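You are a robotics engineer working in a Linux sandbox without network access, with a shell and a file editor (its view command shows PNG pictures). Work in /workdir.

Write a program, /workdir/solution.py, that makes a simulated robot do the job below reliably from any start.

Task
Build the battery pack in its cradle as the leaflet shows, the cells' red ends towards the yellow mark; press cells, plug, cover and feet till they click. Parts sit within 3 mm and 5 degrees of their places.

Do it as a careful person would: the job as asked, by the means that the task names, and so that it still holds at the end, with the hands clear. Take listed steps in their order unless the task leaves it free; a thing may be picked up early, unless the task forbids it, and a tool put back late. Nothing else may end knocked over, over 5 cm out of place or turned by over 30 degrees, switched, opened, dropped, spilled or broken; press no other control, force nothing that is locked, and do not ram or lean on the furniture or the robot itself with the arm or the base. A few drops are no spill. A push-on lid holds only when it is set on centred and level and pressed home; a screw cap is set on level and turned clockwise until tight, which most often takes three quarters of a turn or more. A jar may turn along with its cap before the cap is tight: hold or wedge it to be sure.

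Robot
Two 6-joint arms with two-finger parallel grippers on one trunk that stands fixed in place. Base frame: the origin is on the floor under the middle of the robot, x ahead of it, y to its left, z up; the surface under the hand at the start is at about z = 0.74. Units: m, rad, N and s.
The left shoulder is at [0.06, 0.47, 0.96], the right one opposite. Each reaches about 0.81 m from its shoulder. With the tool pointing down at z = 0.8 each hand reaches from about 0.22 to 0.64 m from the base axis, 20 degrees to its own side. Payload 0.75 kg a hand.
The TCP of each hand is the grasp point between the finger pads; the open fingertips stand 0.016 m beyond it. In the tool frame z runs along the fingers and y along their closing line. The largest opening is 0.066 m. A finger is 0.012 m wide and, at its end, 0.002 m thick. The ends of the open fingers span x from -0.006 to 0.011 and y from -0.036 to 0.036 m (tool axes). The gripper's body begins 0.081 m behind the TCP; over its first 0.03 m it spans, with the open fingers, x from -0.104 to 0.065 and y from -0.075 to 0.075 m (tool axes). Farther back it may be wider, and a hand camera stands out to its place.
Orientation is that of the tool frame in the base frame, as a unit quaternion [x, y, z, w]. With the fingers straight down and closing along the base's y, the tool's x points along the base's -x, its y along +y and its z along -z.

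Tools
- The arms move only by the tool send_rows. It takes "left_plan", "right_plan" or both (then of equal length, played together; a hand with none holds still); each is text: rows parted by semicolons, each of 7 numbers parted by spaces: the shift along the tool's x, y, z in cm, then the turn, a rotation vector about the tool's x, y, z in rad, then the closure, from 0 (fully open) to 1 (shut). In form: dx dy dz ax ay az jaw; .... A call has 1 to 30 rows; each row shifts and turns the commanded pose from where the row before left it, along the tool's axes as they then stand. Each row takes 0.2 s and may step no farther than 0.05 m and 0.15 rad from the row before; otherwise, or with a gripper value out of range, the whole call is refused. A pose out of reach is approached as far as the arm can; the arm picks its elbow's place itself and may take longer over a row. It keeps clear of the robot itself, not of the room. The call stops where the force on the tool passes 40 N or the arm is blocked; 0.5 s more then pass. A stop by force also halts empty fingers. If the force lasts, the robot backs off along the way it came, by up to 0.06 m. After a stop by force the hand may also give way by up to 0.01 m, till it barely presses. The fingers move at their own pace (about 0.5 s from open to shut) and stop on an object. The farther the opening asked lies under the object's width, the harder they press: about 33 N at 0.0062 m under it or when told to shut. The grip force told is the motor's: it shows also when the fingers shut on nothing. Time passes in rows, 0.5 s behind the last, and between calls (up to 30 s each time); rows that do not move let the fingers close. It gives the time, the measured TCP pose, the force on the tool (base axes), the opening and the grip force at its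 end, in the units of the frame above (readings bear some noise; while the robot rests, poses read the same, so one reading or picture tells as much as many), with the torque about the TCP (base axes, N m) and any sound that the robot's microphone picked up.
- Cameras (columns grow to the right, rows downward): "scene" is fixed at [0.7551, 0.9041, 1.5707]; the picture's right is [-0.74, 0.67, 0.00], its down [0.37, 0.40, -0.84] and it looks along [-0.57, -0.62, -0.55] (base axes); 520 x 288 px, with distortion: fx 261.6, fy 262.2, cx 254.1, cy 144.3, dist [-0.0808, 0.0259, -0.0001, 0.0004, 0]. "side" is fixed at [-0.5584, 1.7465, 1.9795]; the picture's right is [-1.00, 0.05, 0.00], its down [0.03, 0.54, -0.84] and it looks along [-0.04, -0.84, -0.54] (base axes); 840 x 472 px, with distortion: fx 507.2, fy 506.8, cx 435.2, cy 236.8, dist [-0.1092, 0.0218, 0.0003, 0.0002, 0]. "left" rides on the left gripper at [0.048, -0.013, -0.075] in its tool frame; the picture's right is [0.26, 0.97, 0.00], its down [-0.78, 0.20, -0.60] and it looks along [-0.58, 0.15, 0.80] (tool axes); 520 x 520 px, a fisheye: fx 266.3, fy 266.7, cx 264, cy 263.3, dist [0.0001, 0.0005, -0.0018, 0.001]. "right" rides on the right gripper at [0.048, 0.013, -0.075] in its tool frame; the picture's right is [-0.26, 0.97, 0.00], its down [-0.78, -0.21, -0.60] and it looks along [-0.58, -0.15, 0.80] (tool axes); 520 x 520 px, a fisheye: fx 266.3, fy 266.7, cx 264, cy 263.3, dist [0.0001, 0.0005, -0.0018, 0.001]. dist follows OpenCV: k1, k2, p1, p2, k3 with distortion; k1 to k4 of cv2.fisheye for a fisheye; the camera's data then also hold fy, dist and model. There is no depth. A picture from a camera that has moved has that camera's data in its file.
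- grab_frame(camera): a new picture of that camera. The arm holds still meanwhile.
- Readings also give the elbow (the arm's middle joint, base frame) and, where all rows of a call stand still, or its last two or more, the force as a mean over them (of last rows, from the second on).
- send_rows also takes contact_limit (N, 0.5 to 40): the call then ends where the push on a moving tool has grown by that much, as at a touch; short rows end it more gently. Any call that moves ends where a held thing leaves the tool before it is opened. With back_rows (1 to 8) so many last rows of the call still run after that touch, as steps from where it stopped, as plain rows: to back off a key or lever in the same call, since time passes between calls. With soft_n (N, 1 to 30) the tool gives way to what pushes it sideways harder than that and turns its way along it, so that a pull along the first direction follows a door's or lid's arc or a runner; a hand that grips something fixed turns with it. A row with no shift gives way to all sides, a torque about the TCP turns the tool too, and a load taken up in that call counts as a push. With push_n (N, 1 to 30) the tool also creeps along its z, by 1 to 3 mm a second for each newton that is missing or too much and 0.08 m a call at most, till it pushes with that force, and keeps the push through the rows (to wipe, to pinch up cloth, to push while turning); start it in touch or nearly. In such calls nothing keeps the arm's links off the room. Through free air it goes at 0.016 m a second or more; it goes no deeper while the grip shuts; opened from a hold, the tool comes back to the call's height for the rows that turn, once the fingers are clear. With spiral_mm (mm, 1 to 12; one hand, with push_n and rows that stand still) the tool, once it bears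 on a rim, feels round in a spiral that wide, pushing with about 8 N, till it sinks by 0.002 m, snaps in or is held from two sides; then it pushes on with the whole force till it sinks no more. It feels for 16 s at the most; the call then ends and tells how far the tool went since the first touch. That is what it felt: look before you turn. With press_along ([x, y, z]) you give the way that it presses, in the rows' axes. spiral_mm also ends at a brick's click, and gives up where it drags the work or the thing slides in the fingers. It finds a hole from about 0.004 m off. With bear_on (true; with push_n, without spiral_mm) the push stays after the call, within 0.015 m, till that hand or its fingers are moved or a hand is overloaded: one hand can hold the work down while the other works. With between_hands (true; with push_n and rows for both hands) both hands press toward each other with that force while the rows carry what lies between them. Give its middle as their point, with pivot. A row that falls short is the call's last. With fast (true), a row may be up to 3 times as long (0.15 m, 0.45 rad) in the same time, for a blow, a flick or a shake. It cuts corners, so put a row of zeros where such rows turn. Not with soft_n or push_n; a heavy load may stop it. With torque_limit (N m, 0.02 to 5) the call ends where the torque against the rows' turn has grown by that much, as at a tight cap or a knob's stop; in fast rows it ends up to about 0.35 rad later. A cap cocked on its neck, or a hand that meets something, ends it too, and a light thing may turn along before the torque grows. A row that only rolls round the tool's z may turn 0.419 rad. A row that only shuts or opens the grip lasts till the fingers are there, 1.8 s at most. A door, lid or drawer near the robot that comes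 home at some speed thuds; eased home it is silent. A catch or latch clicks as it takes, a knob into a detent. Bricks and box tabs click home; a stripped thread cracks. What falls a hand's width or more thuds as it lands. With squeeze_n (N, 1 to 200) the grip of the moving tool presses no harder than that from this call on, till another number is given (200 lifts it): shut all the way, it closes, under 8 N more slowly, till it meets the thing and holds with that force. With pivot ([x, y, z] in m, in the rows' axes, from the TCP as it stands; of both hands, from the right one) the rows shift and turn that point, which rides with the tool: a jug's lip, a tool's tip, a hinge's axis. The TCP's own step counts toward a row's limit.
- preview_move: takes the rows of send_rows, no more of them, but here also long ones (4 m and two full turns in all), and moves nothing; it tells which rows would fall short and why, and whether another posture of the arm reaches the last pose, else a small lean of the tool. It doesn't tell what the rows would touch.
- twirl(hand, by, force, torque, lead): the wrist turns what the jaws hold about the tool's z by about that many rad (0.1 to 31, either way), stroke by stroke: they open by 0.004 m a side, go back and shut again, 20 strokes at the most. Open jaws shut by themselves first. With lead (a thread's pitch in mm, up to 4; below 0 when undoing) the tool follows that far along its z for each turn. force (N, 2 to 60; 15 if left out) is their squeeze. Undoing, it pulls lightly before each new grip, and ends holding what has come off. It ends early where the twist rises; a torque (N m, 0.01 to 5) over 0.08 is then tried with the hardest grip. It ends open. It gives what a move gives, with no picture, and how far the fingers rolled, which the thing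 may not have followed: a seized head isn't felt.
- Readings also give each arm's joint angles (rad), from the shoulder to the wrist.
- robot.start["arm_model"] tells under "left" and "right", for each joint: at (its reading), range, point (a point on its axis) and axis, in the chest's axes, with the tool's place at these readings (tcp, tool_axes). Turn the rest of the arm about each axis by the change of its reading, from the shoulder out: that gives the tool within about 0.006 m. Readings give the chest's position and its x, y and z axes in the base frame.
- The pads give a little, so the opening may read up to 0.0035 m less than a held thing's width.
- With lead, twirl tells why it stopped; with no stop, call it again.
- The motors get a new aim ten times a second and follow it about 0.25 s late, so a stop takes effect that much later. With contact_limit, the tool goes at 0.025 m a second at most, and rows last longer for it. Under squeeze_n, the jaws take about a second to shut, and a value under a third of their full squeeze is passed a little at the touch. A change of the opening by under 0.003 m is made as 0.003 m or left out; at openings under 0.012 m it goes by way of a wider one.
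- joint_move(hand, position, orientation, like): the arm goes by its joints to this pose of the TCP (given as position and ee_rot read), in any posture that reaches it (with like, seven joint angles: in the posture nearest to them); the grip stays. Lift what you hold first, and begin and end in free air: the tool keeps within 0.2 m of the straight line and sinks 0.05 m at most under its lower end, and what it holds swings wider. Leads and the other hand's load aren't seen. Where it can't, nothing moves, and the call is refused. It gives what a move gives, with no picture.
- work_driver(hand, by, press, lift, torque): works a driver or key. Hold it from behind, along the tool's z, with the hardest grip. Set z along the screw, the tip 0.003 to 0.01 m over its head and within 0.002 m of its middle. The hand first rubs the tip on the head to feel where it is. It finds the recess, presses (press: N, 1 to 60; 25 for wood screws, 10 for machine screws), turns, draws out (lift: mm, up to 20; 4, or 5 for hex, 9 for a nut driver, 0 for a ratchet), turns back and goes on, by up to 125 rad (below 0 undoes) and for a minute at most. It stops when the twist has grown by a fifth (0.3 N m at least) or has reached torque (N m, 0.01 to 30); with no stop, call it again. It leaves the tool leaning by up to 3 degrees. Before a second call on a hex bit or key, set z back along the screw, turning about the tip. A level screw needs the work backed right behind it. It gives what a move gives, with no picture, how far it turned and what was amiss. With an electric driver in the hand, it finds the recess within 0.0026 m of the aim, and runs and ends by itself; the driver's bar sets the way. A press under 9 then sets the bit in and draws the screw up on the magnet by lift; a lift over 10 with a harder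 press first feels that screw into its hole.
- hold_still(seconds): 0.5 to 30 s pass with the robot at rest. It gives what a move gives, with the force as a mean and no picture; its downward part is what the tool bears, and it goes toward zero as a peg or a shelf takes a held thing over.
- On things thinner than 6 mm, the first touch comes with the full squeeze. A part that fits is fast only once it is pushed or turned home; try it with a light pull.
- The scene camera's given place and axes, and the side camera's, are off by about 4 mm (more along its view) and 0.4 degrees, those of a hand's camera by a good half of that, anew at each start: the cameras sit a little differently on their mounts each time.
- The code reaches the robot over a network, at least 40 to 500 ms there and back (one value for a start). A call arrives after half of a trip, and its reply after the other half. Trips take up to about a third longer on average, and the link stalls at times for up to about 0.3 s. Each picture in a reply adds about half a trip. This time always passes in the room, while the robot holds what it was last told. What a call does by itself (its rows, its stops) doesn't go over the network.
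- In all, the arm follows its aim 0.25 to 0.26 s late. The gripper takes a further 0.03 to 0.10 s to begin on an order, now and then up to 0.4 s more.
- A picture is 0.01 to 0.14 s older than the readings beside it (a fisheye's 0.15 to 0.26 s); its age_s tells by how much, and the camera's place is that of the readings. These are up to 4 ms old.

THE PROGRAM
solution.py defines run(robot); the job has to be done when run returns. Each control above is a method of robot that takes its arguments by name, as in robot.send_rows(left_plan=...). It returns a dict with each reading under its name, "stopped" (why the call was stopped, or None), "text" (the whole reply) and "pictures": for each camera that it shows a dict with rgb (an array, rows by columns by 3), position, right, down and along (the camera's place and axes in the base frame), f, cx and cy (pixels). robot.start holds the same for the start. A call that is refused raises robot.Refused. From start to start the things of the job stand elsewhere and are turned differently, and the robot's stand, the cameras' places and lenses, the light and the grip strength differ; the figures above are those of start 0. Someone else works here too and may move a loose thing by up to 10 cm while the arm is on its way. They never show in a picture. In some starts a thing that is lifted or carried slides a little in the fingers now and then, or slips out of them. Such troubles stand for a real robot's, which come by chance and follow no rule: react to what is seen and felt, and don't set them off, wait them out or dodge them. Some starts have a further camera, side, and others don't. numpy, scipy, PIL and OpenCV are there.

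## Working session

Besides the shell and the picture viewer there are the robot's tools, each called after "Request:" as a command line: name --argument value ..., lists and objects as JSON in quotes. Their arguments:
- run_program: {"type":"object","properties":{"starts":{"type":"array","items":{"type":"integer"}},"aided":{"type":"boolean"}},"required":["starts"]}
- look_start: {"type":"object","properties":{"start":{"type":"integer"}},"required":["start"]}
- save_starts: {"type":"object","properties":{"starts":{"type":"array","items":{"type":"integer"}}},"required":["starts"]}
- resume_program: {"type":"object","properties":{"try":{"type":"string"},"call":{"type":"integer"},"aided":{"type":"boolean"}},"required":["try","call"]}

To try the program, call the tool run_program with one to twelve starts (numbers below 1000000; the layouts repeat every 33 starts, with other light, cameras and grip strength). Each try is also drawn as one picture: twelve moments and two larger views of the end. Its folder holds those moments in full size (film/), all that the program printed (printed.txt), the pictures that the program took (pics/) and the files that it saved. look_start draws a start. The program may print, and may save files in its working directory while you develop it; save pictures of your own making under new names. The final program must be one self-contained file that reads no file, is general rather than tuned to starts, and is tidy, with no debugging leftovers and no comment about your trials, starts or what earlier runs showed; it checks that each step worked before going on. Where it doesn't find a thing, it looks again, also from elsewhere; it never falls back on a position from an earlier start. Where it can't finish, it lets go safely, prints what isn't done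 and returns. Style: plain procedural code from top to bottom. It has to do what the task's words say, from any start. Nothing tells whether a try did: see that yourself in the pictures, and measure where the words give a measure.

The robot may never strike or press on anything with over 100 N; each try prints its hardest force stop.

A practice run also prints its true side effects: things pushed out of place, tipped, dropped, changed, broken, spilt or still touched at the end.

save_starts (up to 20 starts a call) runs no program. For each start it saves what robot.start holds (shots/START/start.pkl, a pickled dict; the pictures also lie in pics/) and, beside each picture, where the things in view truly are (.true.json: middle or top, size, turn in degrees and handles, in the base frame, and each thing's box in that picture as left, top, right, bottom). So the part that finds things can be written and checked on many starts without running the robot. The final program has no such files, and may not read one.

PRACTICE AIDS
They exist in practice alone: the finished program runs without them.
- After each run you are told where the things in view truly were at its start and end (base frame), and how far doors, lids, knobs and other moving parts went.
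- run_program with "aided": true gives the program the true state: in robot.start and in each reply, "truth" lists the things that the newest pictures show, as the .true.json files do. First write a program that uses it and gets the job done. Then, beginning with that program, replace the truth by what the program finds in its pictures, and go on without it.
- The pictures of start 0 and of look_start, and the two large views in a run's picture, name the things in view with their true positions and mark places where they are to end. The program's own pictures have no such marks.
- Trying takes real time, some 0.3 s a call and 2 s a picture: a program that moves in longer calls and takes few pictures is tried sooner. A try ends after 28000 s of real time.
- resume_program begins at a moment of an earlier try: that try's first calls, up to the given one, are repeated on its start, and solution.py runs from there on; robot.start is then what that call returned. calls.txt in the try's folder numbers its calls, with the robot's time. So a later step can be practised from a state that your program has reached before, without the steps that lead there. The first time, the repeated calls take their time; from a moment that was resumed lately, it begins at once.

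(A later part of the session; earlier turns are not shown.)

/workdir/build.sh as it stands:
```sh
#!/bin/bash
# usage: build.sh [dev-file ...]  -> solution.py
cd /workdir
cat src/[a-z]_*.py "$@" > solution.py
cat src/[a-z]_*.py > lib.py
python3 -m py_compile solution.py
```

```bash
cd /workdir && cat src/b_see.py
```

```text
# ---------------------------------------------------------------- pictures

MOUNT = {hand: pose(orthonormal([[0.2563 * s, -0.7757, -0.5766],
                                 [0.9666, 0.2057 * s, 0.1529 * s],
                                 [0, -0.5966, 0.8026]]),
                    (0.0475, -0.0125 * s, -0.0746)) for hand, s in SIDE.items()}
# Corners of a hull around one open finger, in the tool frame (mm).
FINGER_HULL = MM * np.array([[9, 32.5, 16.8], [0, 32.2, 15.4], [-22, 35, -60], [-22, 38, -80], [12.5, 64, -22],
                             [13, 95, -42], [16, 95, -62], [18, 38, -80]])


def pixels(lens, points):
    """Fisheye projection of points in the camera frame."""
    r = np.hypot(points[..., 0], points[..., 1]) + 1e-12
    angle = np.arctan2(r, points[..., 2])
    k, t = lens['dist'], angle * angle
    scale = angle * (1 + t * (k[0] + t * (k[1] + t * (k[2] + t * k[3])))) / r
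    return np.stack([lens['cx'] + lens['f'] * scale * points[..., 0],
                     lens['cy'] + lens['fy'] * scale * points[..., 1]], -1)


def sample(image, at):
    flat = at.reshape(-1, 2).astype(np.float32)
    count = len(flat)
    flat = np.vstack([flat, np.zeros((1024 - count % 1024, 2), np.float32)]).reshape(-1, 1024, 2)
    values = cv2.remap(image, flat, None, cv2.INTER_LINEAR)
    return values.reshape(flat.shape[0] * 1024, -1)[:count].reshape(at.shape[:-1] + image.shape[2:])


def mount(hand):
    """The camera's pose in the tool frame."""
    return MOUNT[hand] @ twist(S['mount'][hand])


def eye(picture):
    """The camera's true pose when it took the picture."""
    return true_pose(picture['hand'], picture['tool']) @ mount(picture['hand'])


def free_view(picture):
    """Mask of the pixels that show neither the gripper nor the black rim."""
    height, width = picture['rgb'].shape[:2]
    v, u = np.mgrid[:height, :width]
    u, v = (u - picture['cx']) / picture['f'], (v - picture['cy']) / picture['fy']
    rays = np.dstack([u, v, np.hypot(u, v) / np.tan(np.hypot(u, v) + 1e-9)]) @ mount(picture['hand'])[:3, :3].T
    free = ((np.hypot(u, v) < 1.1) & (unit(rays)[..., 2] > 0.02)).astype(np.uint8)
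    mix = np.linspace(0, 1, 12)[:, None, None, None]
    for side in (1, -1):
        hull = (FINGER_HULL - [0, (WIDEST - picture['opening']) / 2, 0]) * [1, side, 1]
        points = apply(inv(mount(picture['hand'])), (hull[:, None] * mix + hull[None] * (1 - mix)).reshape(-1, 3))
        flat = cv2.convexHull((points[:, :2] / np.maximum(points[:, 2:], 0.002)).astype(np.float32))[:, 0]
        rim = unit(np.c_[flat, np.ones(len(flat))])
        rim = (rim[:, None] * (1 - mix[:, 0, 0]) + np.roll(rim, -1, 0)[:, None] * mix[:, 0, 0]).reshape(-1, 3)
        cv2.fillPoly(free, [np.int32(np.round(pixels(picture, rim)))], 0)
    return cv2.erode(free, np.ones((5, 5), np.uint8), borderValue=0).astype(np.float32)


def prepare(hand, raw, width):
    picture = {key: raw[key] for key in ('rgb', 'f', 'fy', 'cx', 'cy', 'dist')}
    camera = pose(orthonormal(np.stack([raw['right'], raw['down'], raw['along']], 1)), raw['position'])
    picture.update(hand=hand, tool=camera @ inv(MOUNT[hand]), opening=width)
    picture['smooth'] = cv2.GaussianBlur(raw['rgb'].astype(np.float32), (0, 0), 0.7)
    picture['free'] = free_view(picture)
    return picture


def look(hand):
    return prepare(hand, call(S['robot'].grab_frame, camera=hand)['pictures'][hand], opening(hand))


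def bench_grey(picture):
    """The colour that the bare bench has, or would have, at each pixel."""
    camera = eye(picture)
    places = plane(np.clip(camera[:2, 3], (0.42, -0.45), (0.5, 0.15)), (0.2, 0.3), TABLE, 6 * MM)
    at = pixels(picture, apply(inv(camera), places.reshape(-1, 3)))
    at = at[sample(picture['free'], at) > 0.99]
    colour = np.log(sample(picture['smooth'], at) + 4)
    level = colour.mean(1)
    tint = colour - level[:, None]
    grey = (np.abs(tint).max(1) < 0.2) & (level > np.log(55))
    if grey.sum() < 50:
        return np.full(3, 140.0)
    terms = lambda u, v: np.stack([1 + 0 * u, u, v, u * u, u * v, v * v], -1)
    A = terms(*(at / 260 - 1).T)
    field, own_tint = np.r_[np.percentile(level[grey], 40), np.zeros(5)], np.median(tint[grey], 0)
    for tolerance in (0.2, 0.15, 0.12, 0.1):
        bare = (np.abs(level - A @ field) < tolerance) & (np.abs(tint - own_tint).max(1) < tolerance / 3)
        if bare.sum() > 20:
            field = np.linalg.solve(A[bare].T @ A[bare] + np.diag([0, 3, 3, 8, 8, 8]), A[bare].T @ level[bare])
            own_tint = np.median(tint[bare], 0)
    v, u = np.mgrid[:picture['rgb'].shape[0], :picture['rgb'].shape[1]] / 260 - 1
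    return np.exp((terms(u, v) @ field)[..., None] + own_tint)


def layers(picture):
    """For each colour that matters, how surely each pixel has it; level is the log of its brightness."""
    if 'layers' not in picture:
        r, g, b = np.moveaxis(np.log((picture['smooth'] + 4) / bench_grey(picture)), -1, 0).astype(np.float32)
        level = (r + g + b) / 3
        ramp = lambda value, low, high: np.clip((value - low) / (high - low), 0, 1)
        tint = np.maximum(np.abs(r - g), np.abs(b - g))
        picture['layers'] = {
            'green': ramp(np.minimum(g - r, g - b + 0.1), 0.15, 0.35) * ramp(g, -1.5, -1.1),
            'red': ramp(r - g, 0.45, 0.7) * ramp(r, -1.0, -0.7),
            'yellow': ramp(g - b, 0.35, 0.55) * ramp(r - g, -0.08, 0) * ramp(r - g, 0.55, 0.4) * ramp(r, -0.6, -0.4),
            'blue': ramp(np.minimum(b - r, b - g + 0.2), 0.25, 0.45) * ramp(b, -0.9, -0.6),
            'dark': ramp(level, -0.55, -0.8) * ramp(tint, 0.45, 0.3),
            'cream': ramp(r, 0.06, 0.2) * ramp(r - g, 0.3, 0.2),
            'gold': ramp(g - b, 0.06, 0.25) * ramp(r, -0.25, 0) * ramp(r - g, 0.4, 0.3) * ramp(r - g, -0.08, -0.02),
            'plain': ramp(tint, 0.13, 0.08) * ramp(level, 0.2, 0.13) * ramp(level, -0.55, -0.4),
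            'floor': ramp(r - b, 0.25, 0.4) * ramp(r - g, 0.12, 0.2) * ramp(r - g, 0.8, 0.65),
            'strange': np.maximum.reduce([ramp(tint, 0.12, 0.2), ramp(level, 0.18, 0.25), ramp(level, -0.9, -1.2)]),
            'level': np.clip(level, -0.5, 0.2)}
    return picture['layers']


def plane(middle, half, z, step):
    """A grid of points at height z, with columns along x."""
    x, y = np.meshgrid(*(np.arange(c - h, c + h + 1e-9, step) for c, h in zip(middle, half)))
    return np.dstack([x, y, z + 0 * x]).astype(np.float32)


def evidence(pictures, places, names, taken=()):
    """The named layers at the places, the nearest views counting most, and where anything was seen.

    What the things taken cover in a picture is left out."""
    total, sums = 1e-9, dict.fromkeys(names, 0)
    for picture in pictures:
        points = apply(inv(eye(picture)), places)
        at = pixels(picture, points).astype(np.float32)
        free = cv2.remap(picture['free'] * ~covered(picture, taken), at, None, cv2.INTER_LINEAR) > 0.99
        weight = free / (10 * np.linalg.norm(points, axis=-1)) ** 6
        total = total + weight
        for name in names:
            sums[name] = sums[name] + weight * cv2.remap(layers(picture)[name], at, None, cv2.INTER_LINEAR)
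    return {name: (value / total).astype(np.float32) for name, value in sums.items()}, total > 1e-6


# ---------------------------------------------------------------- fitting outlines
# An outline is an array with one row for each edge point: place, direction of the edge, a direction
# that points out of the thing, and the mix of red, green and blue that is higher inside than outside.

BRIGHT = np.ones(3) / 3
DARK = -BRIGHT
YELLOW = np.array([0.5, 0.5, -1])
GREEN = np.array([-0.6, 1, -0.4])
RED = np.array([1, -0.6, -0.4])
BLUE = np.array([-0.8, -0.2, 1])
EITHER = np.zeros(3)  # stands for brighter or darker


def edge(a, b, outward, colour, step=3.0, margin=1.0):
    """Edge points from a to b, both in mm."""
    a, b = np.array(a, float), np.array(b, float)
    length = np.linalg.norm(b - a)
    t = np.linspace(margin / length, 1 - margin / length, max(2, int(length / step)))[:, None]
    return np.hstack([(a + (b - a) * t) * MM, np.tile(np.r_[(b - a) / length, outward, colour], (len(t), 1))])


def rectangle(x0, x1, y0, y1, z, colour, step=3.0, margin=1.0):
    return np.vstack([edge((x0, y0, z), (x1, y0, z), (0, -1, 0), colour, step, margin),
                      edge((x0, y1, z), (x1, y1, z), (0, 1, 0), colour, step, margin),
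                      edge((x0, y0, z), (x0, y1, z), (-1, 0, 0), colour, step, margin),
                      edge((x1, y0, z), (x1, y1, z), (1, 0, 0), colour, step, margin)])


def box_outline(low, high, viewer, colour, step=3.0):
    """The silhouette of a box (mm) as seen from viewer (m)."""
    limits = np.array([low, high], float)
    facing = np.array([viewer / MM < limits[0], viewer / MM > limits[1]])
    edges = []
    for i, j in ((1, 2), (0, 2), (0, 1)):
        for si, sj in ((0, 0), (0, 1), (1, 0), (1, 1)):
            if facing[si, i] != facing[sj, j]:
                ends, outward = limits.copy(), np.zeros(3)
                ends[:, i], ends[:, j] = limits[si, i], limits[sj, j]
                outward[[i, j]] = 2 * si - 1, 2 * sj - 1
                edges.append(edge(ends[0], ends[1], outward, colour, step, 0.6))
    return np.vstack(edges) if edges else np.zeros((0, 12))


def hidden(points, viewer, boxes):
    """Which points lie behind one of the boxes, each given as (pose, low corner, high corner)."""
    behind = np.zeros(len(points), bool)
    for frame, low, high in boxes:
        origin = apply(inv(frame), viewer)
        rays = apply(inv(frame), points) - origin + 1e-12
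        near, far = np.sort([(np.array(low) - origin) / rays, (np.array(high) - origin) / rays], 0)
        behind |= near.max(1) < np.minimum(far.min(1), 0.995)
    return behind


def find_edges(picture, M, outline, radius):
    """For each outline point the best edge within radius pixels: place, normal, strength, in view."""
    P = outline[:, :3]
    at = pixels(picture, apply(M, P))
    along = unit(pixels(picture, apply(M, P + outline[:, 3:6] * 1e-4)) - at)
    normal = along[:, ::-1] * [1, -1]
    normal *= np.sign(((pixels(picture, apply(M, P + outline[:, 6:9] * 1e-4)) - at) * normal).sum(1))[:, None]
    steps = np.arange(-radius - 1, radius + 1.01, 0.5)
    comb = (at[:, None, None] + steps[:, None, None] * normal[:, None, None]
            + np.array([-1.3, 0, 1.3])[:, None] * along[:, None, None])
    either = ~outline[:, 9:].any(1, keepdims=True)
    profile = (sample(picture['smooth'], comb).mean(2) * (outline[:, 9:] + either * BRIGHT)[:, None]).sum(2)
    free = sample(picture['free'], comb[:, :, 1]) > 0.99
    slope = (profile[:, :-2] - profile[:, 2:]) * (free[:, :-2] & free[:, 2:])
    slope = np.where(either, np.abs(slope), slope)
    peaks = slope[:, 1:-1] * ((slope[:, 1:-1] >= slope[:, :-2]) & (slope[:, 1:-1] >= slope[:, 2:]))
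    best = (peaks * (1 - 0.5 * (steps[2:-2] / radius) ** 2)).argmax(1)
    rows = np.arange(len(P))
    a, b, c = (slope[rows, best + i] for i in range(3))
    offset = steps[best + 2] + 0.25 * np.clip((a - c) / (a - 2 * b + c - 1e-6), -1, 1)
    middle = len(steps) // 2
    return at + offset[:, None] * normal, normal, peaks[rows, best], free[:, middle - 2:middle + 3].all(1)


def fit(pictures, shape, start, spread, boxes=(), radii=(7, 5, 3, 2, 2), least=3.0):
    """Fits shape (viewer -> outline) near the pose start; spread is the prior's deviation in start's axes.

    Gives the pose, the information that the pictures hold on it, the number of edge points
    in view, the number of those that agree, and their share."""
    prior = np.diag(1 / np.square(spread))
    X, info, count, in_view = start, np.zeros((6, 6)), 0, 0
    for radius in radii:
        views = []
        for picture in pictures:
            camera = eye(picture)
            outline = shape(apply(inv(X), camera[:3, 3]))
            outline = outline[~hidden(apply(X, outline[:, :3]), camera[:3, 3], boxes)]
            if len(outline) > 5:
                views.append((picture, inv(camera), outline[:, :3],
                              *find_edges(picture, inv(camera) @ X, outline, radius)))
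        for _ in range(3):
            info, pull, count, in_view = np.zeros((6, 6)), np.zeros(6), 0, 0
            for picture, to_camera, P, found, normal, strength, free in views:
                M = to_camera @ X
                points = apply(M, P)
                at = pixels(picture, points)
                miss = ((at - found) * normal).sum(1)
                slope = np.stack([((pixels(picture, points + d * 1e-5) - at) * normal).sum(1)
                                  for d in M[:3, :3].T], 1) / 1e-5
                J = np.hstack([slope, np.cross(P, slope)])
                trust = free * np.clip(strength / least - 1, 0, 1)
                weight = trust / (1 + (miss / (0.3 * radius)) ** 2) ** 2 / (0.45 * radius) ** 2
                info, pull = info + J.T @ (J * weight[:, None]), pull + J.T @ (weight * miss)
                count, in_view = count + int(((trust > 0) & (np.abs(miss) < 1)).sum()), in_view + free.sum()
            X = X @ twist(-np.linalg.solve(info + prior, pull + prior @ untwist(inv(start) @ X)))
    return {'pose': X, 'info': info, 'in view': in_view, 'count': count, 'share': count / max(in_view, 1)}


def scan(picture, shape, start, reach, turn, boxes=()):
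    """The pose on the plane of start, within reach and turn of it, where the outline meets most edges."""
    camera = eye(picture)
    outline = shape(apply(inv(start), camera[:3, 3]))
    outline = outline[~hidden(apply(start, outline[:, :3]), camera[:3, 3], boxes)]
    outline = outline[::max(1, len(outline) // 70)]
    if len(outline) < 6:
        return start
    blurred = cv2.GaussianBlur(picture['smooth'], (0, 0), 1.5)
    slopes = [cv2.Sobel(blurred, -1, dx, 1 - dx) / 8 * picture['free'][..., None] for dx in (1, 0)]
    step = max(3.0 * np.linalg.norm(camera[:3, 3] - start[:3, 3]) / picture['f'], reach / 14)
    grid = np.arange(-int(reach / step), int(reach / step) + 1) * step
    shifts = np.stack(np.meshgrid(grid, grid, [0]), -1).reshape(-1, 3)
    turns = int(turn * np.abs(outline[:, :2]).max() / step / 1.5) + 1
    best = (-1, start)
    for angle in np.linspace(-turn, turn, 2 * turns + 1):
        X = start @ pose(rz(angle))
        M = inv(camera) @ X
        points = apply(M, outline[:, :3])
        at = pixels(picture, points)
        normal = unit(pixels(picture, apply(M, outline[:, :3] + outline[:, 3:6] * 1e-4)) - at)[:, ::-1] * [1, -1]
        outward = pixels(picture, apply(M, outline[:, :3] + outline[:, 6:9] * 1e-4)) - at
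        normal *= np.sign((outward * normal).sum(1))[:, None]
        moved = pixels(picture, (points + (shifts @ M[:3, :3].T)[:, None]).astype(np.float32))
        drop = -sum((sample(slopes[i], moved) * (outline[:, 9:] * normal[:, i:i + 1])).sum(2) for i in (0, 1))
        score = np.sqrt(np.clip(drop, 0, 12)).sum(1)
        if score.max() > best[0]:
            best = (score.max(), X @ shift(*shifts[score.argmax()]))
    return best[1]
```

```bash
cd /workdir && ./build.sh && cmp solution.py lib.py && grep -n "open(\|pickle\|truth\|print(\|import " solution.py; awk 'length>120' solution.py | wc -l; python3 -m pyflakes solution.py 2>&1 | head; python3 - <<'EOF'
import ast, re
src = open('/workdir/solution.py').read(); tree = ast.parse(src)
names = [n.name for n in tree.body if isinstance(n, ast.FunctionDef)]
for n in tree.body:
    if isinstance(n, ast.Assign):
        names += [t.id for tt in n.targets for t in ast.walk(tt) if isinstance(t, ast.Name)]
print('unused:', [n for n in names if len(re.findall(r'\b' + n + r'\b', src)) < 2])
print('twice:', {n for n in names if names.count(n) > 1})
EOF
grep -n -i "trial\|start [0-9]\|run [0-9]\|debug\|todo\|earlier" solution.py; md5sum solution.py; wc -l solution.py
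```

```text
7:import cv2
8:import numpy as np
9:from scipy.spatial.transform import Rotation
2144:        print('Nothing is done: the cradle was not found.')
2150:        print('Not done:', ', '.join(undone) + '.')
0
python3.13: No module named pyflakes
unused: []
twice: set()
16641cd7ab67bec2d2ef6857630d8afd  solution.py
2150 solution.py
```

Request:
run_program --starts '[225,226,227,228,229,230,231,232,233,234,235,236]'

```text
start 225: the program ran to its end; ended at 1292 s after 619 calls; force stops 0; side effects: none; picture: runs/045_start225/film.png
truly, at the start (base frame, m): battery shell middle [0.45, 0.314, 0.747], turned 155.0 degrees; protection board middle [0.442, 0.1, 0.753], turned -90.0 degrees; battery cell middle [0.513, 0.153, 0.755], turned -172.0 degrees; battery cell middle [0.388, -0.095, 0.749], turned -36.0 degrees; battery cell middle [0.507, 0.045, 0.755], turned -76.0 degrees; battery cell middle [0.305, 0.077, 0.749], turned -28.0 degrees; battery cell middle [0.626, 0.067, 0.749], turned -125.0 degrees; battery cell middle [0.49, -0.141, 0.749], turned -130.0 degrees; plug block middle [0.357, -0.127, 0.748], turned -105.0 degrees; battery cover middle [0.601, -0.151, 0.75], turned -109.0 degrees; rubber foot middle [0.486, -0.267, 0.746], turned -153.0 degrees; rubber foot middle [0.402, -0.205, 0.746], turned 31.0 degrees; cell holder middle [0.403, 0.1, 0.745], turned -90.0 degrees; laptop drive middle [0.542, 0.475, 0.795], turned -125.0 degrees; drive holder middle [0.542, 0.475, 0.753], turned -125.0 degrees
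truly, at the end (base frame, m): battery shell middle [0.542, 0.1, 0.753], turned -90.0 degrees; protection board middle [0.542, 0.11, 0.758], turned 90.0 degrees; battery cell middle [0.528, 0.039, 0.759], turned -90.0 degrees; battery cell middle [0.528, 0.109, 0.758], turned -90.0 degrees; battery cell middle [0.557, 0.039, 0.758], turned -90.0 degrees; battery cell middle [0.557, 0.109, 0.758], turned -90.0 degrees; battery cell middle [0.556, 0.179, 0.759], turned -91.0 degrees; battery cell middle [0.528, 0.179, 0.758], turned -90.0 degrees; plug block middle [0.542, -0.01, 0.759], turned -90.0 degrees; battery cover middle [0.542, 0.109, 0.763], turned 90.0 degrees; rubber foot middle [0.542, 0.031, 0.777], turned 89.0 degrees; rubber foot middle [0.542, 0.187, 0.777], turned -91.0 degrees; dusty fan middle [0.497, -0.37, 0.746], turned -78.0 degrees; laptop drive middle [0.542, 0.475, 0.795], turned -125.0 degrees; thumb nut middle [0.54, -0.498, 0.781], turned -90.0 degrees; clamp bar middle [0.54, -0.528, 0.777], turned -90.0 degrees

start 226: the program ran to its end; ended at 866 s after 509 calls; force stops 0; side effects: none; picture: runs/045_start226/film.png
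truly, at the start (base frame, m): battery shell middle [0.429, 0.29, 0.747], turned 1.0 degrees; protection board middle [0.38, 0.093, 0.753], turned -85.0 degrees; battery cell middle [0.322, 0.216, 0.752], turned -41.0 degrees; battery cell middle [0.456, 0.158, 0.755], turned -172.0 degrees; battery cell middle [0.485, 0.084, 0.755], turned -118.0 degrees; battery cell middle [0.617, -0.025, 0.749], turned -108.0 degrees; battery cell middle [0.589, 0.086, 0.749], turned 108.0 degrees; battery cell middle [0.544, 0.192, 0.753], turned -146.0 degrees; plug block middle [0.351, -0.206, 0.748], turned -3.0 degrees; battery cover middle [0.53, -0.163, 0.75], turned 124.0 degrees; rubber foot middle [0.35, -0.145, 0.746], turned 43.0 degrees; rubber foot middle [0.341, -0.075, 0.746], turned -24.0 degrees; cell holder middle [0.342, 0.09, 0.745], turned -85.0 degrees; laptop drive middle [0.492, 0.475, 0.795], turned -125.0 degrees; drive holder middle [0.492, 0.475, 0.753], turned -125.0 degrees
truly, at the end (base frame, m): battery shell middle [0.492, 0.099, 0.753], turned -90.0 degrees; protection board middle [0.493, 0.108, 0.758], turned 90.0 degrees; battery cell middle [0.507, 0.108, 0.758], turned -91.0 degrees; battery cell middle [0.478, 0.178, 0.758], turned -91.0 degrees; battery cell middle [0.478, 0.108, 0.758], turned -90.0 degrees; battery cell middle [0.507, 0.038, 0.759], turned -91.0 degrees; battery cell middle [0.478, 0.038, 0.759], turned -90.0 degrees; battery cell middle [0.507, 0.178, 0.759], turned -90.0 degrees; plug block middle [0.492, -0.011, 0.759], turned -91.0 degrees; battery cover middle [0.492, 0.108, 0.763], turned -90.0 degrees; rubber foot middle [0.492, 0.186, 0.777], turned 90.0 degrees; rubber foot middle [0.492, 0.03, 0.777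], turned -90.0 degrees; laptop drive middle [0.492, 0.475, 0.795], turned -125.0 degrees; thumb nut middle [0.49, -0.498, 0.781], turned -90.0 degrees; dusty fan middle [0.447, -0.37, 0.746], turned -78.0 degrees; clamp bar middle [0.49, -0.528, 0.777], turned -90.0 degrees

start 227: the program ran to its end; ended at 929 s after 534 calls; force stops 0; side effects: none; picture: runs/045_start227/film.png
truly, at the start (base frame, m): battery shell middle [0.476, 0.268, 0.747], turned -27.0 degrees; protection board middle [0.392, 0.05, 0.753], turned -90.0 degrees; battery cell middle [0.435, -0.058, 0.749], turned -104.0 degrees; battery cell middle [0.559, 0.097, 0.749], turned 118.0 degrees; battery cell middle [0.479, 0.103, 0.755], turned 100.0 degrees; battery cell middle [0.325, 0.073, 0.755], turned -143.0 degrees; battery cell middle [0.426, -0.329, 0.749], turned 141.0 degrees; battery cell middle [0.326, -0.134, 0.749], turned -167.0 degrees; plug block middle [0.563, -0.008, 0.748], turned -48.0 degrees; battery cover middle [0.467, -0.165, 0.75], turned -13.0 degrees; rubber foot middle [0.669, -0.25, 0.746], turned 59.0 degrees; rubber foot middle [0.429, -0.249, 0.746], turned -157.0 degrees; cell holder middle [0.353, 0.05, 0.745], turned -90.0 degrees; laptop drive middle [0.492, 0.425, 0.795], turned -125.0 degrees; drive holder middle [0.492, 0.425, 0.753], turned -125.0 degrees; dusty fan middle [0.447, -0.42, 0.746], turned -78.0 degrees
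truly, at the end (base frame, m): battery shell middle [0.491, 0.05, 0.753], turned -90.0 degrees; protection board middle [0.491, 0.059, 0.758], turned -90.0 degrees; battery cell middle [0.477, 0.059, 0.758], turned -90.0 degrees; battery cell middle [0.477, 0.129, 0.758], turned -91.0 degrees; battery cell middle [0.506, 0.059, 0.759], turned -91.0 degrees; battery cell middle [0.506, 0.129, 0.758], turned -90.0 degrees; battery cell middle [0.506, -0.011, 0.759], turned -90.0 degrees; battery cell middle [0.477, -0.011, 0.758], turned -90.0 degrees; plug block middle [0.491, -0.061, 0.759], turned -90.0 degrees; battery cover middle [0.491, 0.059, 0.763], turned 90.0 degrees; rubber foot middle [0.491, 0.137, 0.777], turned -90.0 degrees; rubber foot middle [0.492, -0.019, 0.777], turned 90.0 degrees; laptop drive middle [0.492, 0.425, 0.795], turned -125.0 degrees; dusty fan middle [0.447, -0.42, 0.746], turned -78.0 degrees; thumb nut middle [0.49, -0.548, 0.781], turned -90.0 degrees; drive holder middle [0.492, 0.425, 0.753], turned -125.0 degrees

start 228: the program ran to its end; ended at 995 s after 569 calls; force stops 0; side effects: none; picture: runs/045_start228/film.png
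truly, at the start (base frame, m): battery shell middle [0.498, 0.171, 0.747], turned -8.0 degrees; protection board middle [0.439, -0.045, 0.753], turned -89.0 degrees; battery cell middle [0.621, 0.1, 0.749], turned -48.0 degrees; battery cell middle [0.426, -0.169, 0.753], turned -99.0 degrees; battery cell middle [0.529, -0.027, 0.755], turned 134.0 degrees; battery cell middle [0.473, -0.139, 0.749], turned 86.0 degrees; battery cell middle [0.394, -0.066, 0.753], turned -131.0 degrees; battery cell middle [0.709, -0.3, 0.749], turned 109.0 degrees; plug block middle [0.496, -0.323, 0.748], turned 105.0 degrees; battery cover middle [0.505, -0.261, 0.75], turned 1.0 degrees; rubber foot middle [0.506, -0.419, 0.746], turned 63.0 degrees; rubber foot middle [0.607, -0.199, 0.746], turned -121.0 degrees; cell holder middle [0.4, -0.045, 0.745], turned -89.0 degrees; dusty fan middle [0.497, -0.52, 0.746], turned -78.0 degrees; laptop drive middle [0.542, 0.325, 0.795], turned -125.0 degrees; drive holder middle [0.542, 0.325, 0.753], turned -125.0 degrees
truly, at the end (base frame, m): battery shell middle [0.542, -0.05, 0.753], turned -90.0 degrees; battery cell middle [0.556, 0.029, 0.759], turned -91.0 degrees; battery cell middle [0.527, -0.041, 0.759], turned -90.0 degrees; battery cell middle [0.527, -0.111, 0.758], turned -89.0 degrees; battery cell middle [0.556, -0.041, 0.758], turned -90.0 degrees; battery cell middle [0.556, -0.111, 0.758], turned -90.0 degrees; battery cell middle [0.527, 0.029, 0.759], turned -90.0 degrees; plug block middle [0.542, -0.16, 0.759], turned -90.0 degrees; battery cover middle [0.542, -0.041, 0.763], turned 90.0 degrees; rubber foot middle [0.541, -0.119, 0.777], turned 90.0 degrees; rubber foot middle [0.542, 0.037, 0.777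], turned -91.0 degrees; dusty fan middle [0.497, -0.52, 0.746], turned -78.0 degrees; green network lead middle [0.516, 0.465, 0.743]; laptop drive middle [0.542, 0.325, 0.795], turned -125.0 degrees; drive holder middle [0.542, 0.325, 0.753], turned -125.0 degrees; thumb nut middle [0.54, -0.648, 0.781], turned -90.0 degrees

start 229: the program ran to its end; ended at 996 s after 570 calls; force stops 0; side effects: none; picture: runs/045_start229/film.png
truly, at the start (base frame, m): battery shell middle [0.423, 0.125, 0.747], turned -8.0 degrees; protection board middle [0.314, -0.125, 0.753], turned -83.0 degrees; battery cell middle [0.531, -0.065, 0.749], turned -77.0 degrees; battery cell middle [0.443, -0.162, 0.755], turned -150.0 degrees; battery cell middle [0.42, -0.046, 0.755], turned 150.0 degrees; battery cell middle [0.397, 0.085, 0.749], turned 2.0 degrees; battery cell middle [0.544, -0.183, 0.749], turned 136.0 degrees; battery cell middle [0.35, -0.46, 0.749], turned 134.0 degrees; plug block middle [0.279, -0.305, 0.748], turned 17.0 degrees; battery cover middle [0.425, -0.331, 0.75], turned 5.0 degrees; rubber foot middle [0.373, -0.232, 0.746], turned -59.0 degrees; rubber foot middle [0.54, -0.397, 0.746], turned -30.0 degrees; cell holder middle [0.275, -0.13, 0.745], turned -83.0 degrees; dusty fan middle [0.397, -0.57, 0.746], turned -78.0 degrees; laptop drive middle [0.442, 0.275, 0.795], turned -125.0 degrees; leaflet middle [0.714, -0.102, 0.873], turned -82.0 degrees
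truly, at the end (base frame, m): battery shell middle [0.442, -0.1, 0.753], turned -90.0 degrees; protection board middle [0.442, -0.092, 0.758], turned 90.0 degrees; battery cell middle [0.457, -0.161, 0.758], turned -90.0 degrees; battery cell middle [0.428, -0.161, 0.758], turned -90.0 degrees; battery cell middle [0.428, -0.091, 0.759], turned -90.0 degrees; plug block middle [0.442, -0.211, 0.759], turned -90.0 degrees; battery cover middle [0.442, -0.091, 0.763], turned -90.0 degrees; rubber foot middle [0.442, -0.169, 0.777], turned 90.0 degrees; rubber foot middle [0.442, -0.013, 0.777], turned 90.0 degrees; green network lead middle [0.416, 0.415, 0.743]; dusty fan middle [0.397, -0.57, 0.746], turned -78.0 degrees; laptop drive middle [0.442, 0.275, 0.795], turned -125.0 degrees; green plug middle [0.492, 0.461, 0.746], turned -90.0 degrees; drive holder middle [0.442, 0.275, 0.753], turned -125.0 degrees; green plug middle [0.492, 0.369, 0.746], turned -90.0 degrees; thumb nut middle [0.44, -0.698, 0.781], turned -90.0 degrees

start 230: the program ran to its end; ended at 1163 s after 573 calls; force stops 0; side effects: none; picture: runs/045_start230/film.png
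truly, at the start (base frame, m): battery shell middle [0.448, 0.13, 0.747], turned -179.0 degrees; protection board middle [0.369, -0.06, 0.753], turned -83.0 degrees; battery cell middle [0.31, -0.017, 0.753], turned 118.0 degrees; battery cell middle [0.473, -0.184, 0.755], turned -16.0 degrees; battery cell middle [0.524, 0.034, 0.755], turned 26.0 degrees; battery cell middle [0.581, -0.056, 0.749], turned 67.0 degrees; battery cell middle [0.398, -0.014, 0.749], turned 118.0 degrees; battery cell middle [0.551, -0.274, 0.749], turned -169.0 degrees; plug block middle [0.308, -0.459, 0.748], turned -155.0 degrees; battery cover middle [0.407, -0.347, 0.75], turned 71.0 degrees; rubber foot middle [0.42, -0.117, 0.746], turned -79.0 degrees; rubber foot middle [0.558, -0.386, 0.746], turned -109.0 degrees; cell holder middle [0.33, -0.064, 0.745], turned -83.0 degrees; dusty fan middle [0.447, -0.52, 0.746], turned -78.0 degrees; laptop drive middle [0.492, 0.325, 0.795], turned -125.0 degrees; leaflet middle [0.714, -0.123, 0.873], turned -89.0 degrees
truly, at the end (base frame, m): battery shell middle [0.492, -0.05, 0.753], turned -90.0 degrees; protection board middle [0.492, -0.041, 0.758], turned -90.0 degrees; battery cell middle [0.507, 0.029, 0.758], turned -89.0 degrees; battery cell middle [0.507, -0.111, 0.758], turned -90.0 degrees; battery cell middle [0.478, -0.111, 0.758], turned -89.0 degrees; battery cell middle [0.478, 0.029, 0.758], turned -90.0 degrees; battery cell middle [0.507, -0.041, 0.759], turned -89.0 degrees; battery cell middle [0.478, -0.041, 0.759], turned -90.0 degrees; plug block middle [0.492, -0.161, 0.759], turned -91.0 degrees; battery cover middle [0.492, -0.041, 0.763], turned -90.0 degrees; rubber foot middle [0.492, -0.119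, 0.777], turned 90.0 degrees; rubber foot middle [0.493, 0.037, 0.777], turned -89.0 degrees; dusty fan middle [0.447, -0.52, 0.746], turned -78.0 degrees; green network lead middle [0.466, 0.465, 0.743]; laptop drive middle [0.492, 0.325, 0.795], turned -125.0 degrees; drive holder middle [0.492, 0.325, 0.753], turned -125.0 degrees

start 231: the program ran to its end; ended at 761 s after 468 calls; force stops 0; side effects: none; picture: runs/045_start231/film.png
truly, at the start (base frame, m): battery shell middle [0.398, 0.11, 0.747], turned 3.0 degrees; protection board middle [0.388, -0.068, 0.753], turned -88.0 degrees; battery cell middle [0.566, -0.193, 0.749], turned 171.0 degrees; battery cell middle [0.542, -0.063, 0.754], turned -2.0 degrees; battery cell middle [0.565, -0.127, 0.749], turned -102.0 degrees; battery cell middle [0.43, -0.151, 0.752], turned -153.0 degrees; battery cell middle [0.303, -0.258, 0.749], turned -77.0 degrees; battery cell middle [0.411, -0.024, 0.749], turned -66.0 degrees; plug block middle [0.549, -0.521, 0.748], turned -95.0 degrees; battery cover middle [0.41, -0.347, 0.75], turned -86.0 degrees; rubber foot middle [0.436, -0.083, 0.746], turned -33.0 degrees; rubber foot middle [0.541, -0.271, 0.746], turned -122.0 degrees; cell holder middle [0.349, -0.07, 0.745], turned -88.0 degrees; laptop drive middle [0.492, 0.275, 0.795], turned -125.0 degrees; dusty fan middle [0.447, -0.57, 0.746], turned -78.0 degrees; drive holder middle [0.492, 0.275, 0.753], turned -125.0 degrees
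truly, at the end (base frame, m): battery shell middle [0.492, -0.1, 0.753], turned -90.0 degrees; protection board middle [0.492, -0.091, 0.758], turned -90.0 degrees; battery cell middle [0.506, -0.021, 0.759], turned -90.0 degrees; battery cell middle [0.477, -0.091, 0.759], turned -89.0 degrees; battery cell middle [0.477, -0.161, 0.758], turned -90.0 degrees; battery cell middle [0.506, -0.161, 0.758], turned -90.0 degrees; battery cell middle [0.506, -0.091, 0.758], turned -89.0 degrees; battery cell middle [0.477, -0.021, 0.759], turned -90.0 degrees; plug block middle [0.492, -0.211, 0.759], turned -89.0 degrees; battery cover middle [0.492, -0.091, 0.763], turned 90.0 degrees; rubber foot middle [0.492, -0.169, 0.777], turned 89.0 degrees; rubber foot middle [0.492, -0.013, 0.777], turned -90.0 degrees; green network lead middle [0.466, 0.415, 0.743]; dusty fan middle [0.447, -0.57, 0.746], turned -78.0 degrees; laptop drive middle [0.492, 0.275, 0.795], turned -125.0 degrees; drive holder middle [0.492, 0.275, 0.753], turned -125.0 degrees

start 232: the program ran to its end; ended at 835 s after 511 calls; force stops 0; side effects: none; picture: runs/045_start232/film.png
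truly, at the start (base frame, m): battery shell middle [0.51, 0.308, 0.747], turned 8.0 degrees; protection board middle [0.389, 0.042, 0.753], turned -89.0 degrees; battery cell middle [0.474, 0.083, 0.755], turned 110.0 degrees; battery cell middle [0.34, 0.169, 0.752], turned -127.0 degrees; battery cell middle [0.48, -0.011, 0.755], turned -127.0 degrees; battery cell middle [0.546, 0.081, 0.753], turned 151.0 degrees; battery cell middle [0.345, -0.312, 0.749], turned -48.0 degrees; battery cell middle [0.344, -0.059, 0.753], turned -179.0 degrees; plug block middle [0.665, -0.259, 0.748], turned -136.0 degrees; battery cover middle [0.441, -0.163, 0.75], turned -3.0 degrees; rubber foot middle [0.429, -0.07, 0.746], turned 1.0 degrees; cell holder middle [0.35, 0.041, 0.745], turned -89.0 degrees; laptop drive middle [0.492, 0.425, 0.795], turned -125.0 degrees; dusty fan middle [0.447, -0.42, 0.746], turned -78.0 degrees; drive holder middle [0.492, 0.425, 0.753], turned -125.0 degrees; leaflet middle [0.732, 0.02, 0.873], turned -83.0 degrees
truly, at the end (base frame, m): battery shell middle [0.492, 0.051, 0.753], turned -90.0 degrees; protection board middle [0.493, 0.06, 0.758], turned 90.0 degrees; battery cell middle [0.507, 0.06, 0.758], turned -90.0 degrees; battery cell middle [0.478, 0.13, 0.758], turned -91.0 degrees; battery cell middle [0.478, -0.01, 0.758], turned -90.0 degrees; battery cell middle [0.507, 0.13, 0.759], turned -90.0 degrees; battery cell middle [0.507, -0.01, 0.758], turned -89.0 degrees; plug block middle [0.492, -0.06, 0.759], turned -90.0 degrees; battery cover middle [0.492, 0.06, 0.763], turned 90.0 degrees; rubber foot middle [0.492, -0.018, 0.777], turned 90.0 degrees; rubber foot middle [0.492, 0.138, 0.777], turned -90.0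 degrees; laptop drive middle [0.492, 0.425, 0.795], turned -125.0 degrees; dusty fan middle [0.447, -0.42, 0.746], turned -78.0 degrees; thumb nut middle [0.49, -0.548, 0.781], turned -90.0 degrees; drive holder middle [0.492, 0.425, 0.753], turned -125.0 degrees; green network lead middle [0.465, 0.565, 0.743]

start 233: the program ran to its end; ended at 988 s after 507 calls; force stops 0; side effects: none; picture: runs/045_start233/film.png
truly, at the start (base frame, m): battery shell middle [0.458, 0.277, 0.747], turned -162.0 degrees; protection board middle [0.363, 0.043, 0.753], turned -88.0 degrees; battery cell middle [0.3, 0.252, 0.749], turned -107.0 degrees; battery cell middle [0.305, 0.046, 0.753], turned -161.0 degrees; battery cell middle [0.28, -0.267, 0.749], turned -81.0 degrees; battery cell middle [0.432, 0.08, 0.753], turned -168.0 degrees; battery cell middle [0.486, -0.013, 0.755], turned 106.0 degrees; battery cell middle [0.548, 0.069, 0.753], turned 138.0 degrees; plug block middle [0.48, -0.327, 0.748], turned 129.0 degrees; battery cover middle [0.43, -0.2, 0.75], turned 10.0 degrees; rubber foot middle [0.362, -0.282, 0.746], turned -141.0 degrees; rubber foot middle [0.577, -0.238, 0.746], turned 159.0 degrees; cell holder middle [0.324, 0.041, 0.745], turned -88.0 degrees; laptop drive middle [0.492, 0.425, 0.795], turned -125.0 degrees; drive holder middle [0.492, 0.425, 0.753], turned -125.0 degrees; dusty fan middle [0.447, -0.42, 0.746], turned -78.0 degrees
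truly, at the end (base frame, m): battery shell middle [0.492, 0.05, 0.753], turned -90.0 degrees; protection board middle [0.493, 0.058, 0.758], turned -90.0 degrees; battery cell middle [0.507, 0.129, 0.758], turned -90.0 degrees; battery cell middle [0.507, 0.059, 0.758], turned -90.0 degrees; battery cell middle [0.478, 0.129, 0.759], turned -90.0 degrees; battery cell middle [0.507, -0.011, 0.759], turned -90.0 degrees; battery cell middle [0.478, -0.011, 0.758], turned -90.0 degrees; battery cell middle [0.478, 0.059, 0.759], turned -90.0 degrees; plug block middle [0.493, -0.061, 0.759], turned -90.0 degrees; battery cover middle [0.492, 0.059, 0.763], turned -90.0 degrees; rubber foot middle [0.493, 0.137, 0.777], turned -91.0 degrees; rubber foot middle [0.492, -0.019, 0.777], turned -90.0 degrees; dusty fan middle [0.447, -0.42, 0.746], turned -78.0 degrees; laptop drive middle [0.492, 0.425, 0.795], turned -125.0 degrees; thumb nut middle [0.49, -0.548, 0.781], turned -90.0 degrees; drive holder middle [0.492, 0.425, 0.753], turned -125.0 degrees

start 234: the program ran to its end; ended at 982 s after 545 calls; force stops 0; side effects: none; picture: runs/045_start234/film.png
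truly, at the start (base frame, m): battery shell middle [0.492, 0.146, 0.747], turned 15.0 degrees; protection board middle [0.409, -0.112, 0.753], turned -92.0 degrees; battery cell middle [0.435, -0.135, 0.749], turned -116.0 degrees; battery cell middle [0.552, 0.064, 0.749], turned -180.0 degrees; battery cell middle [0.614, -0.101, 0.749], turned -101.0 degrees; battery cell middle [0.376, 0.048, 0.749], turned 0.0 degrees; battery cell middle [0.494, -0.071, 0.754], turned 21.0 degrees; battery cell middle [0.35, -0.013, 0.753], turned -22.0 degrees; plug block middle [0.542, -0.405, 0.748], turned 50.0 degrees; battery cover middle [0.456, -0.296, 0.75], turned 0.0 degrees; rubber foot middle [0.674, -0.38, 0.746], turned -89.0 degrees; rubber foot middle [0.363, -0.434, 0.746], turned -162.0 degrees; cell holder middle [0.371, -0.111, 0.745], turned -92.0 degrees; laptop drive middle [0.542, 0.275, 0.795], turned -125.0 degrees
truly, at the end (base frame, m): battery shell middle [0.542, -0.099, 0.753], turned -90.0 degrees; protection board middle [0.542, -0.09, 0.758], turned 90.0 degrees; battery cell middle [0.557, -0.02, 0.759], turned -90.0 degrees; battery cell middle [0.527, -0.16, 0.758], turned -90.0 degrees; battery cell middle [0.528, -0.02, 0.758], turned -91.0 degrees; battery cell middle [0.528, -0.09, 0.758], turned -90.0 degrees; battery cell middle [0.556, -0.09, 0.759], turned -90.0 degrees; battery cell middle [0.556, -0.16, 0.758], turned -90.0 degrees; plug block middle [0.542, -0.21, 0.759], turned -90.0 degrees; battery cover middle [0.542, -0.09, 0.763], turned -90.0 degrees; rubber foot middle [0.542, -0.012, 0.777], turned -90.0 degrees; rubber foot middle [0.542, -0.168, 0.777], turned 90.0 degrees; green network lead middle [0.515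, 0.415, 0.743]; dusty fan middle [0.497, -0.57, 0.746], turned -78.0 degrees; laptop drive middle [0.542, 0.275, 0.795], turned -125.0 degrees; drive holder middle [0.542, 0.275, 0.753], turned -125.0 degrees

start 235: the program ran to its end; ended at 904 s after 504 calls; force stops 0; side effects: none; picture: runs/045_start235/film.png
truly, at the start (base frame, m): battery shell middle [0.443, 0.293, 0.747], turned -8.0 degrees; protection board middle [0.367, 0.046, 0.753], turned -91.0 degrees; battery cell middle [0.484, 0.117, 0.755], turned 53.0 degrees; battery cell middle [0.415, 0.176, 0.749], turned 114.0 degrees; battery cell middle [0.459, 0.008, 0.755], turned 61.0 degrees; battery cell middle [0.298, 0.049, 0.753], turned -151.0 degrees; battery cell middle [0.382, -0.304, 0.749], turned -86.0 degrees; battery cell middle [0.588, -0.002, 0.749], turned 81.0 degrees; plug block middle [0.469, -0.253, 0.748], turned 61.0 degrees; battery cover middle [0.398, -0.158, 0.75], turned -2.0 degrees; rubber foot middle [0.578, -0.147, 0.746], turned -71.0 degrees; rubber foot middle [0.598, -0.106, 0.746], turned 21.0 degrees; laptop drive middle [0.492, 0.425, 0.795], turned -125.0 degrees; drive holder middle [0.492, 0.425, 0.753], turned -125.0 degrees; cell holder middle [0.328, 0.047, 0.745], turned -91.0 degrees; green plug middle [0.542, 0.519, 0.746], turned -90.0 degrees
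truly, at the end (base frame, m): battery shell middle [0.492, 0.05, 0.753], turned -90.0 degrees; battery cell middle [0.478, 0.129, 0.759], turned -91.0 degrees; battery cell middle [0.506, 0.059, 0.758], turned -91.0 degrees; battery cell middle [0.506, -0.011, 0.758], turned -91.0 degrees; battery cell middle [0.477, -0.011, 0.759], turned -90.0 degrees; plug block middle [0.492, -0.061, 0.759], turned -90.0 degrees; battery cover middle [0.492, 0.059, 0.763], turned -90.0 degrees; rubber foot middle [0.492, -0.019, 0.777], turned -92.0 degrees; rubber foot middle [0.492, 0.137, 0.777], turned -91.0 degrees; laptop drive middle [0.492, 0.425, 0.795], turned -125.0 degrees; dusty fan middle [0.447, -0.42, 0.746], turned -78.0 degrees; thumb nut middle [0.49, -0.548, 0.781], turned -90.0 degrees; drive holder middle [0.492, 0.425, 0.753], turned -125.0 degrees; green network lead middle [0.466, 0.565, 0.743]; clamp bar middle [0.49, -0.578, 0.777], turned -90.0 degrees; thumb nut middle [0.49, -0.608, 0.781], turned -90.0 degrees

start 236: the program ran to its end; ended at 930 s after 484 calls; force stops 0; side effects: none; picture: runs/045_start236/film.png
truly, at the start (base frame, m): battery shell middle [0.392, 0.139, 0.747], turned -11.0 degrees; protection board middle [0.381, -0.068, 0.753], turned -86.0 degrees; battery cell middle [0.504, -0.154, 0.755], turned -64.0 degrees; battery cell middle [0.304, 0.027, 0.755], turned 43.0 degrees; battery cell middle [0.43, -0.183, 0.749], turned 98.0 degrees; battery cell middle [0.327, -0.171, 0.753], turned 98.0 degrees; battery cell middle [0.551, -0.034, 0.753], turned 148.0 degrees; battery cell middle [0.579, -0.115, 0.749], turned 132.0 degrees; plug block middle [0.457, -0.488, 0.748], turned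 -62.0 degrees; battery cover middle [0.433, -0.329, 0.75], turned 7.0 degrees; rubber foot middle [0.577, -0.184, 0.746], turned 1.0 degrees; rubber foot middle [0.376, -0.251, 0.746], turned 17.0 degrees; cell holder middle [0.342, -0.071, 0.745], turned -86.0 degrees; laptop drive middle [0.492, 0.275, 0.795], turned -125.0 degrees; dusty fan middle [0.447, -0.57, 0.746], turned -78.0 degrees; drive holder middle [0.492, 0.275, 0.753], turned -125.0 degrees
truly, at the end (base frame, m): battery shell middle [0.492, -0.101, 0.753], turned -90.0 degrees; protection board middle [0.491, -0.092, 0.758], turned 90.0 degrees; battery cell middle [0.506, -0.022, 0.759], turned -90.0 degrees; battery cell middle [0.477, -0.162, 0.759], turned -90.0 degrees; battery cell middle [0.506, -0.162, 0.759], turned -90.0 degrees; battery cell middle [0.506, -0.092, 0.758], turned -89.0 degrees; battery cell middle [0.477, -0.092, 0.758], turned -89.0 degrees; battery cell middle [0.477, -0.022, 0.758], turned -90.0 degrees; plug block middle [0.492, -0.211, 0.759], turned -90.0 degrees; battery cover middle [0.492, -0.092, 0.763], turned -90.0 degrees; rubber foot middle [0.491, -0.014, 0.777], turned 89.0 degrees; rubber foot middle [0.492, -0.17, 0.777], turned -90.0 degrees; green network lead middle [0.466, 0.415, 0.743]; dusty fan middle [0.447, -0.57, 0.746], turned -78.0 degrees; laptop drive middle [0.492, 0.275, 0.795], turned -125.0 degrees; drive holder middle [0.492, 0.275, 0.753], turned -125.0 degrees
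```

View /workdir/runs/045_start235/film.png

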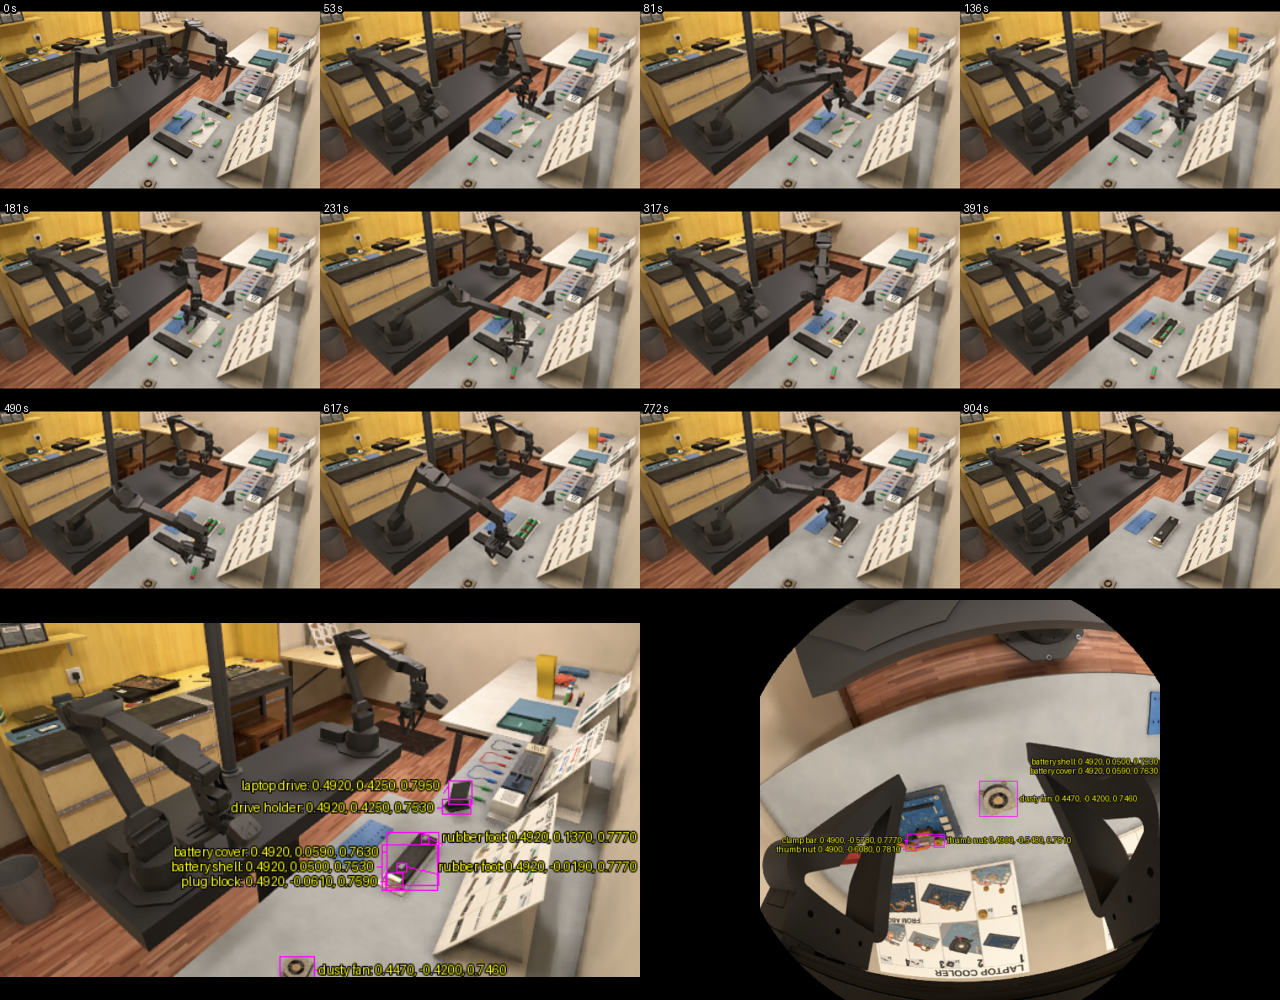

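```bash
cd /workdir; cp solution.py bak/solution_045.py; for s in 225 226 227 228 229 230 231 232 233 234 235 236; do echo -n "$s: $(wc -c < runs/045_start$s/printed.txt) $(ls runs/045_start$s/pics/*.png | wc -l); "; done; echo; ls runs/045_start235; ls runs/045_start235/pics | tail -70 | grep png | tr '\n' ' '; cat runs/045_start235/printed.txt; tail -3 runs/045_start235/calls.txt
```

```text
225: 0 165; 226: 0 132; 227: 0 150; 228: 0 163; 229: 0 168; 230: 0 157; 231: 0 132; 232: 0 138; 233: 0 137; 234: 0 152; 235: 0 141; 236: 0 136; 
calls.txt
film
film.png
pics
printed.txt
solution.py
408_right.png 412_right.png 414_right.png 427_right.png 429_right.png 431_right.png 436_right.png 439_right.png 444_right.png 453_right.png 456_right.png 458_right.png 465_right.png 468_right.png 470_right.png 483_right.png 485_right.png 487_right.png 492_right.png 495_right.png 503_right.png 507_left.png 509_left.png 517_left.png 521_left.png 523_left.png 533_left.png 536_left.png 537_right.png 539_left.png 540_right.png 542_left.png 543_right.png 545_left.png 546_right.png 502 898.1 s grab_frame
503 898.4 s grab_frame
504 904.3 s send_rows
```

```bash
cd /workdir && cat > topen.py <<'EOF'
import sys, glob, cv2, numpy as np
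tiles = []
for d in sorted(glob.glob(f'runs/{sys.argv[1]}_start*')):
    fs = sorted(glob.glob(d + '/pics/*_left.png') + glob.glob(d + '/pics/*_right.png'))
    area = []
    for f in fs:
        im = cv2.imread(f).astype(np.float32) + 4
        b, g, r = np.moveaxis(np.log(im), -1, 0)
        m = np.uint8((g - r > 0.35) & (g - b > 0.2) & (g > np.log(70)))
        area.append(m.sum())
    area = np.array(area)
    big = np.where(area > 0.45 * area.max())[0]
    i = big[-1]
    im = cv2.imread(fs[i])[:440, 40:480]
    cv2.putText(im, d.split('start')[1] + ' ' + fs[i].split('/')[-1][:3], (5, 22), 0, 0.7, (255, 255, 255), 2)
    tiles.append(cv2.resize(im, (400, 400), interpolation=cv2.INTER_AREA))
while len(tiles) % 4: tiles.append(0 * tiles[0])
cv2.imwrite('v/open.png', np.vstack([np.hstack(tiles[i:i + 4]) for i in range(0, len(tiles), 4)]))
EOF
timeout 200 python3 topen.py 045
```

```text
(no output)
```

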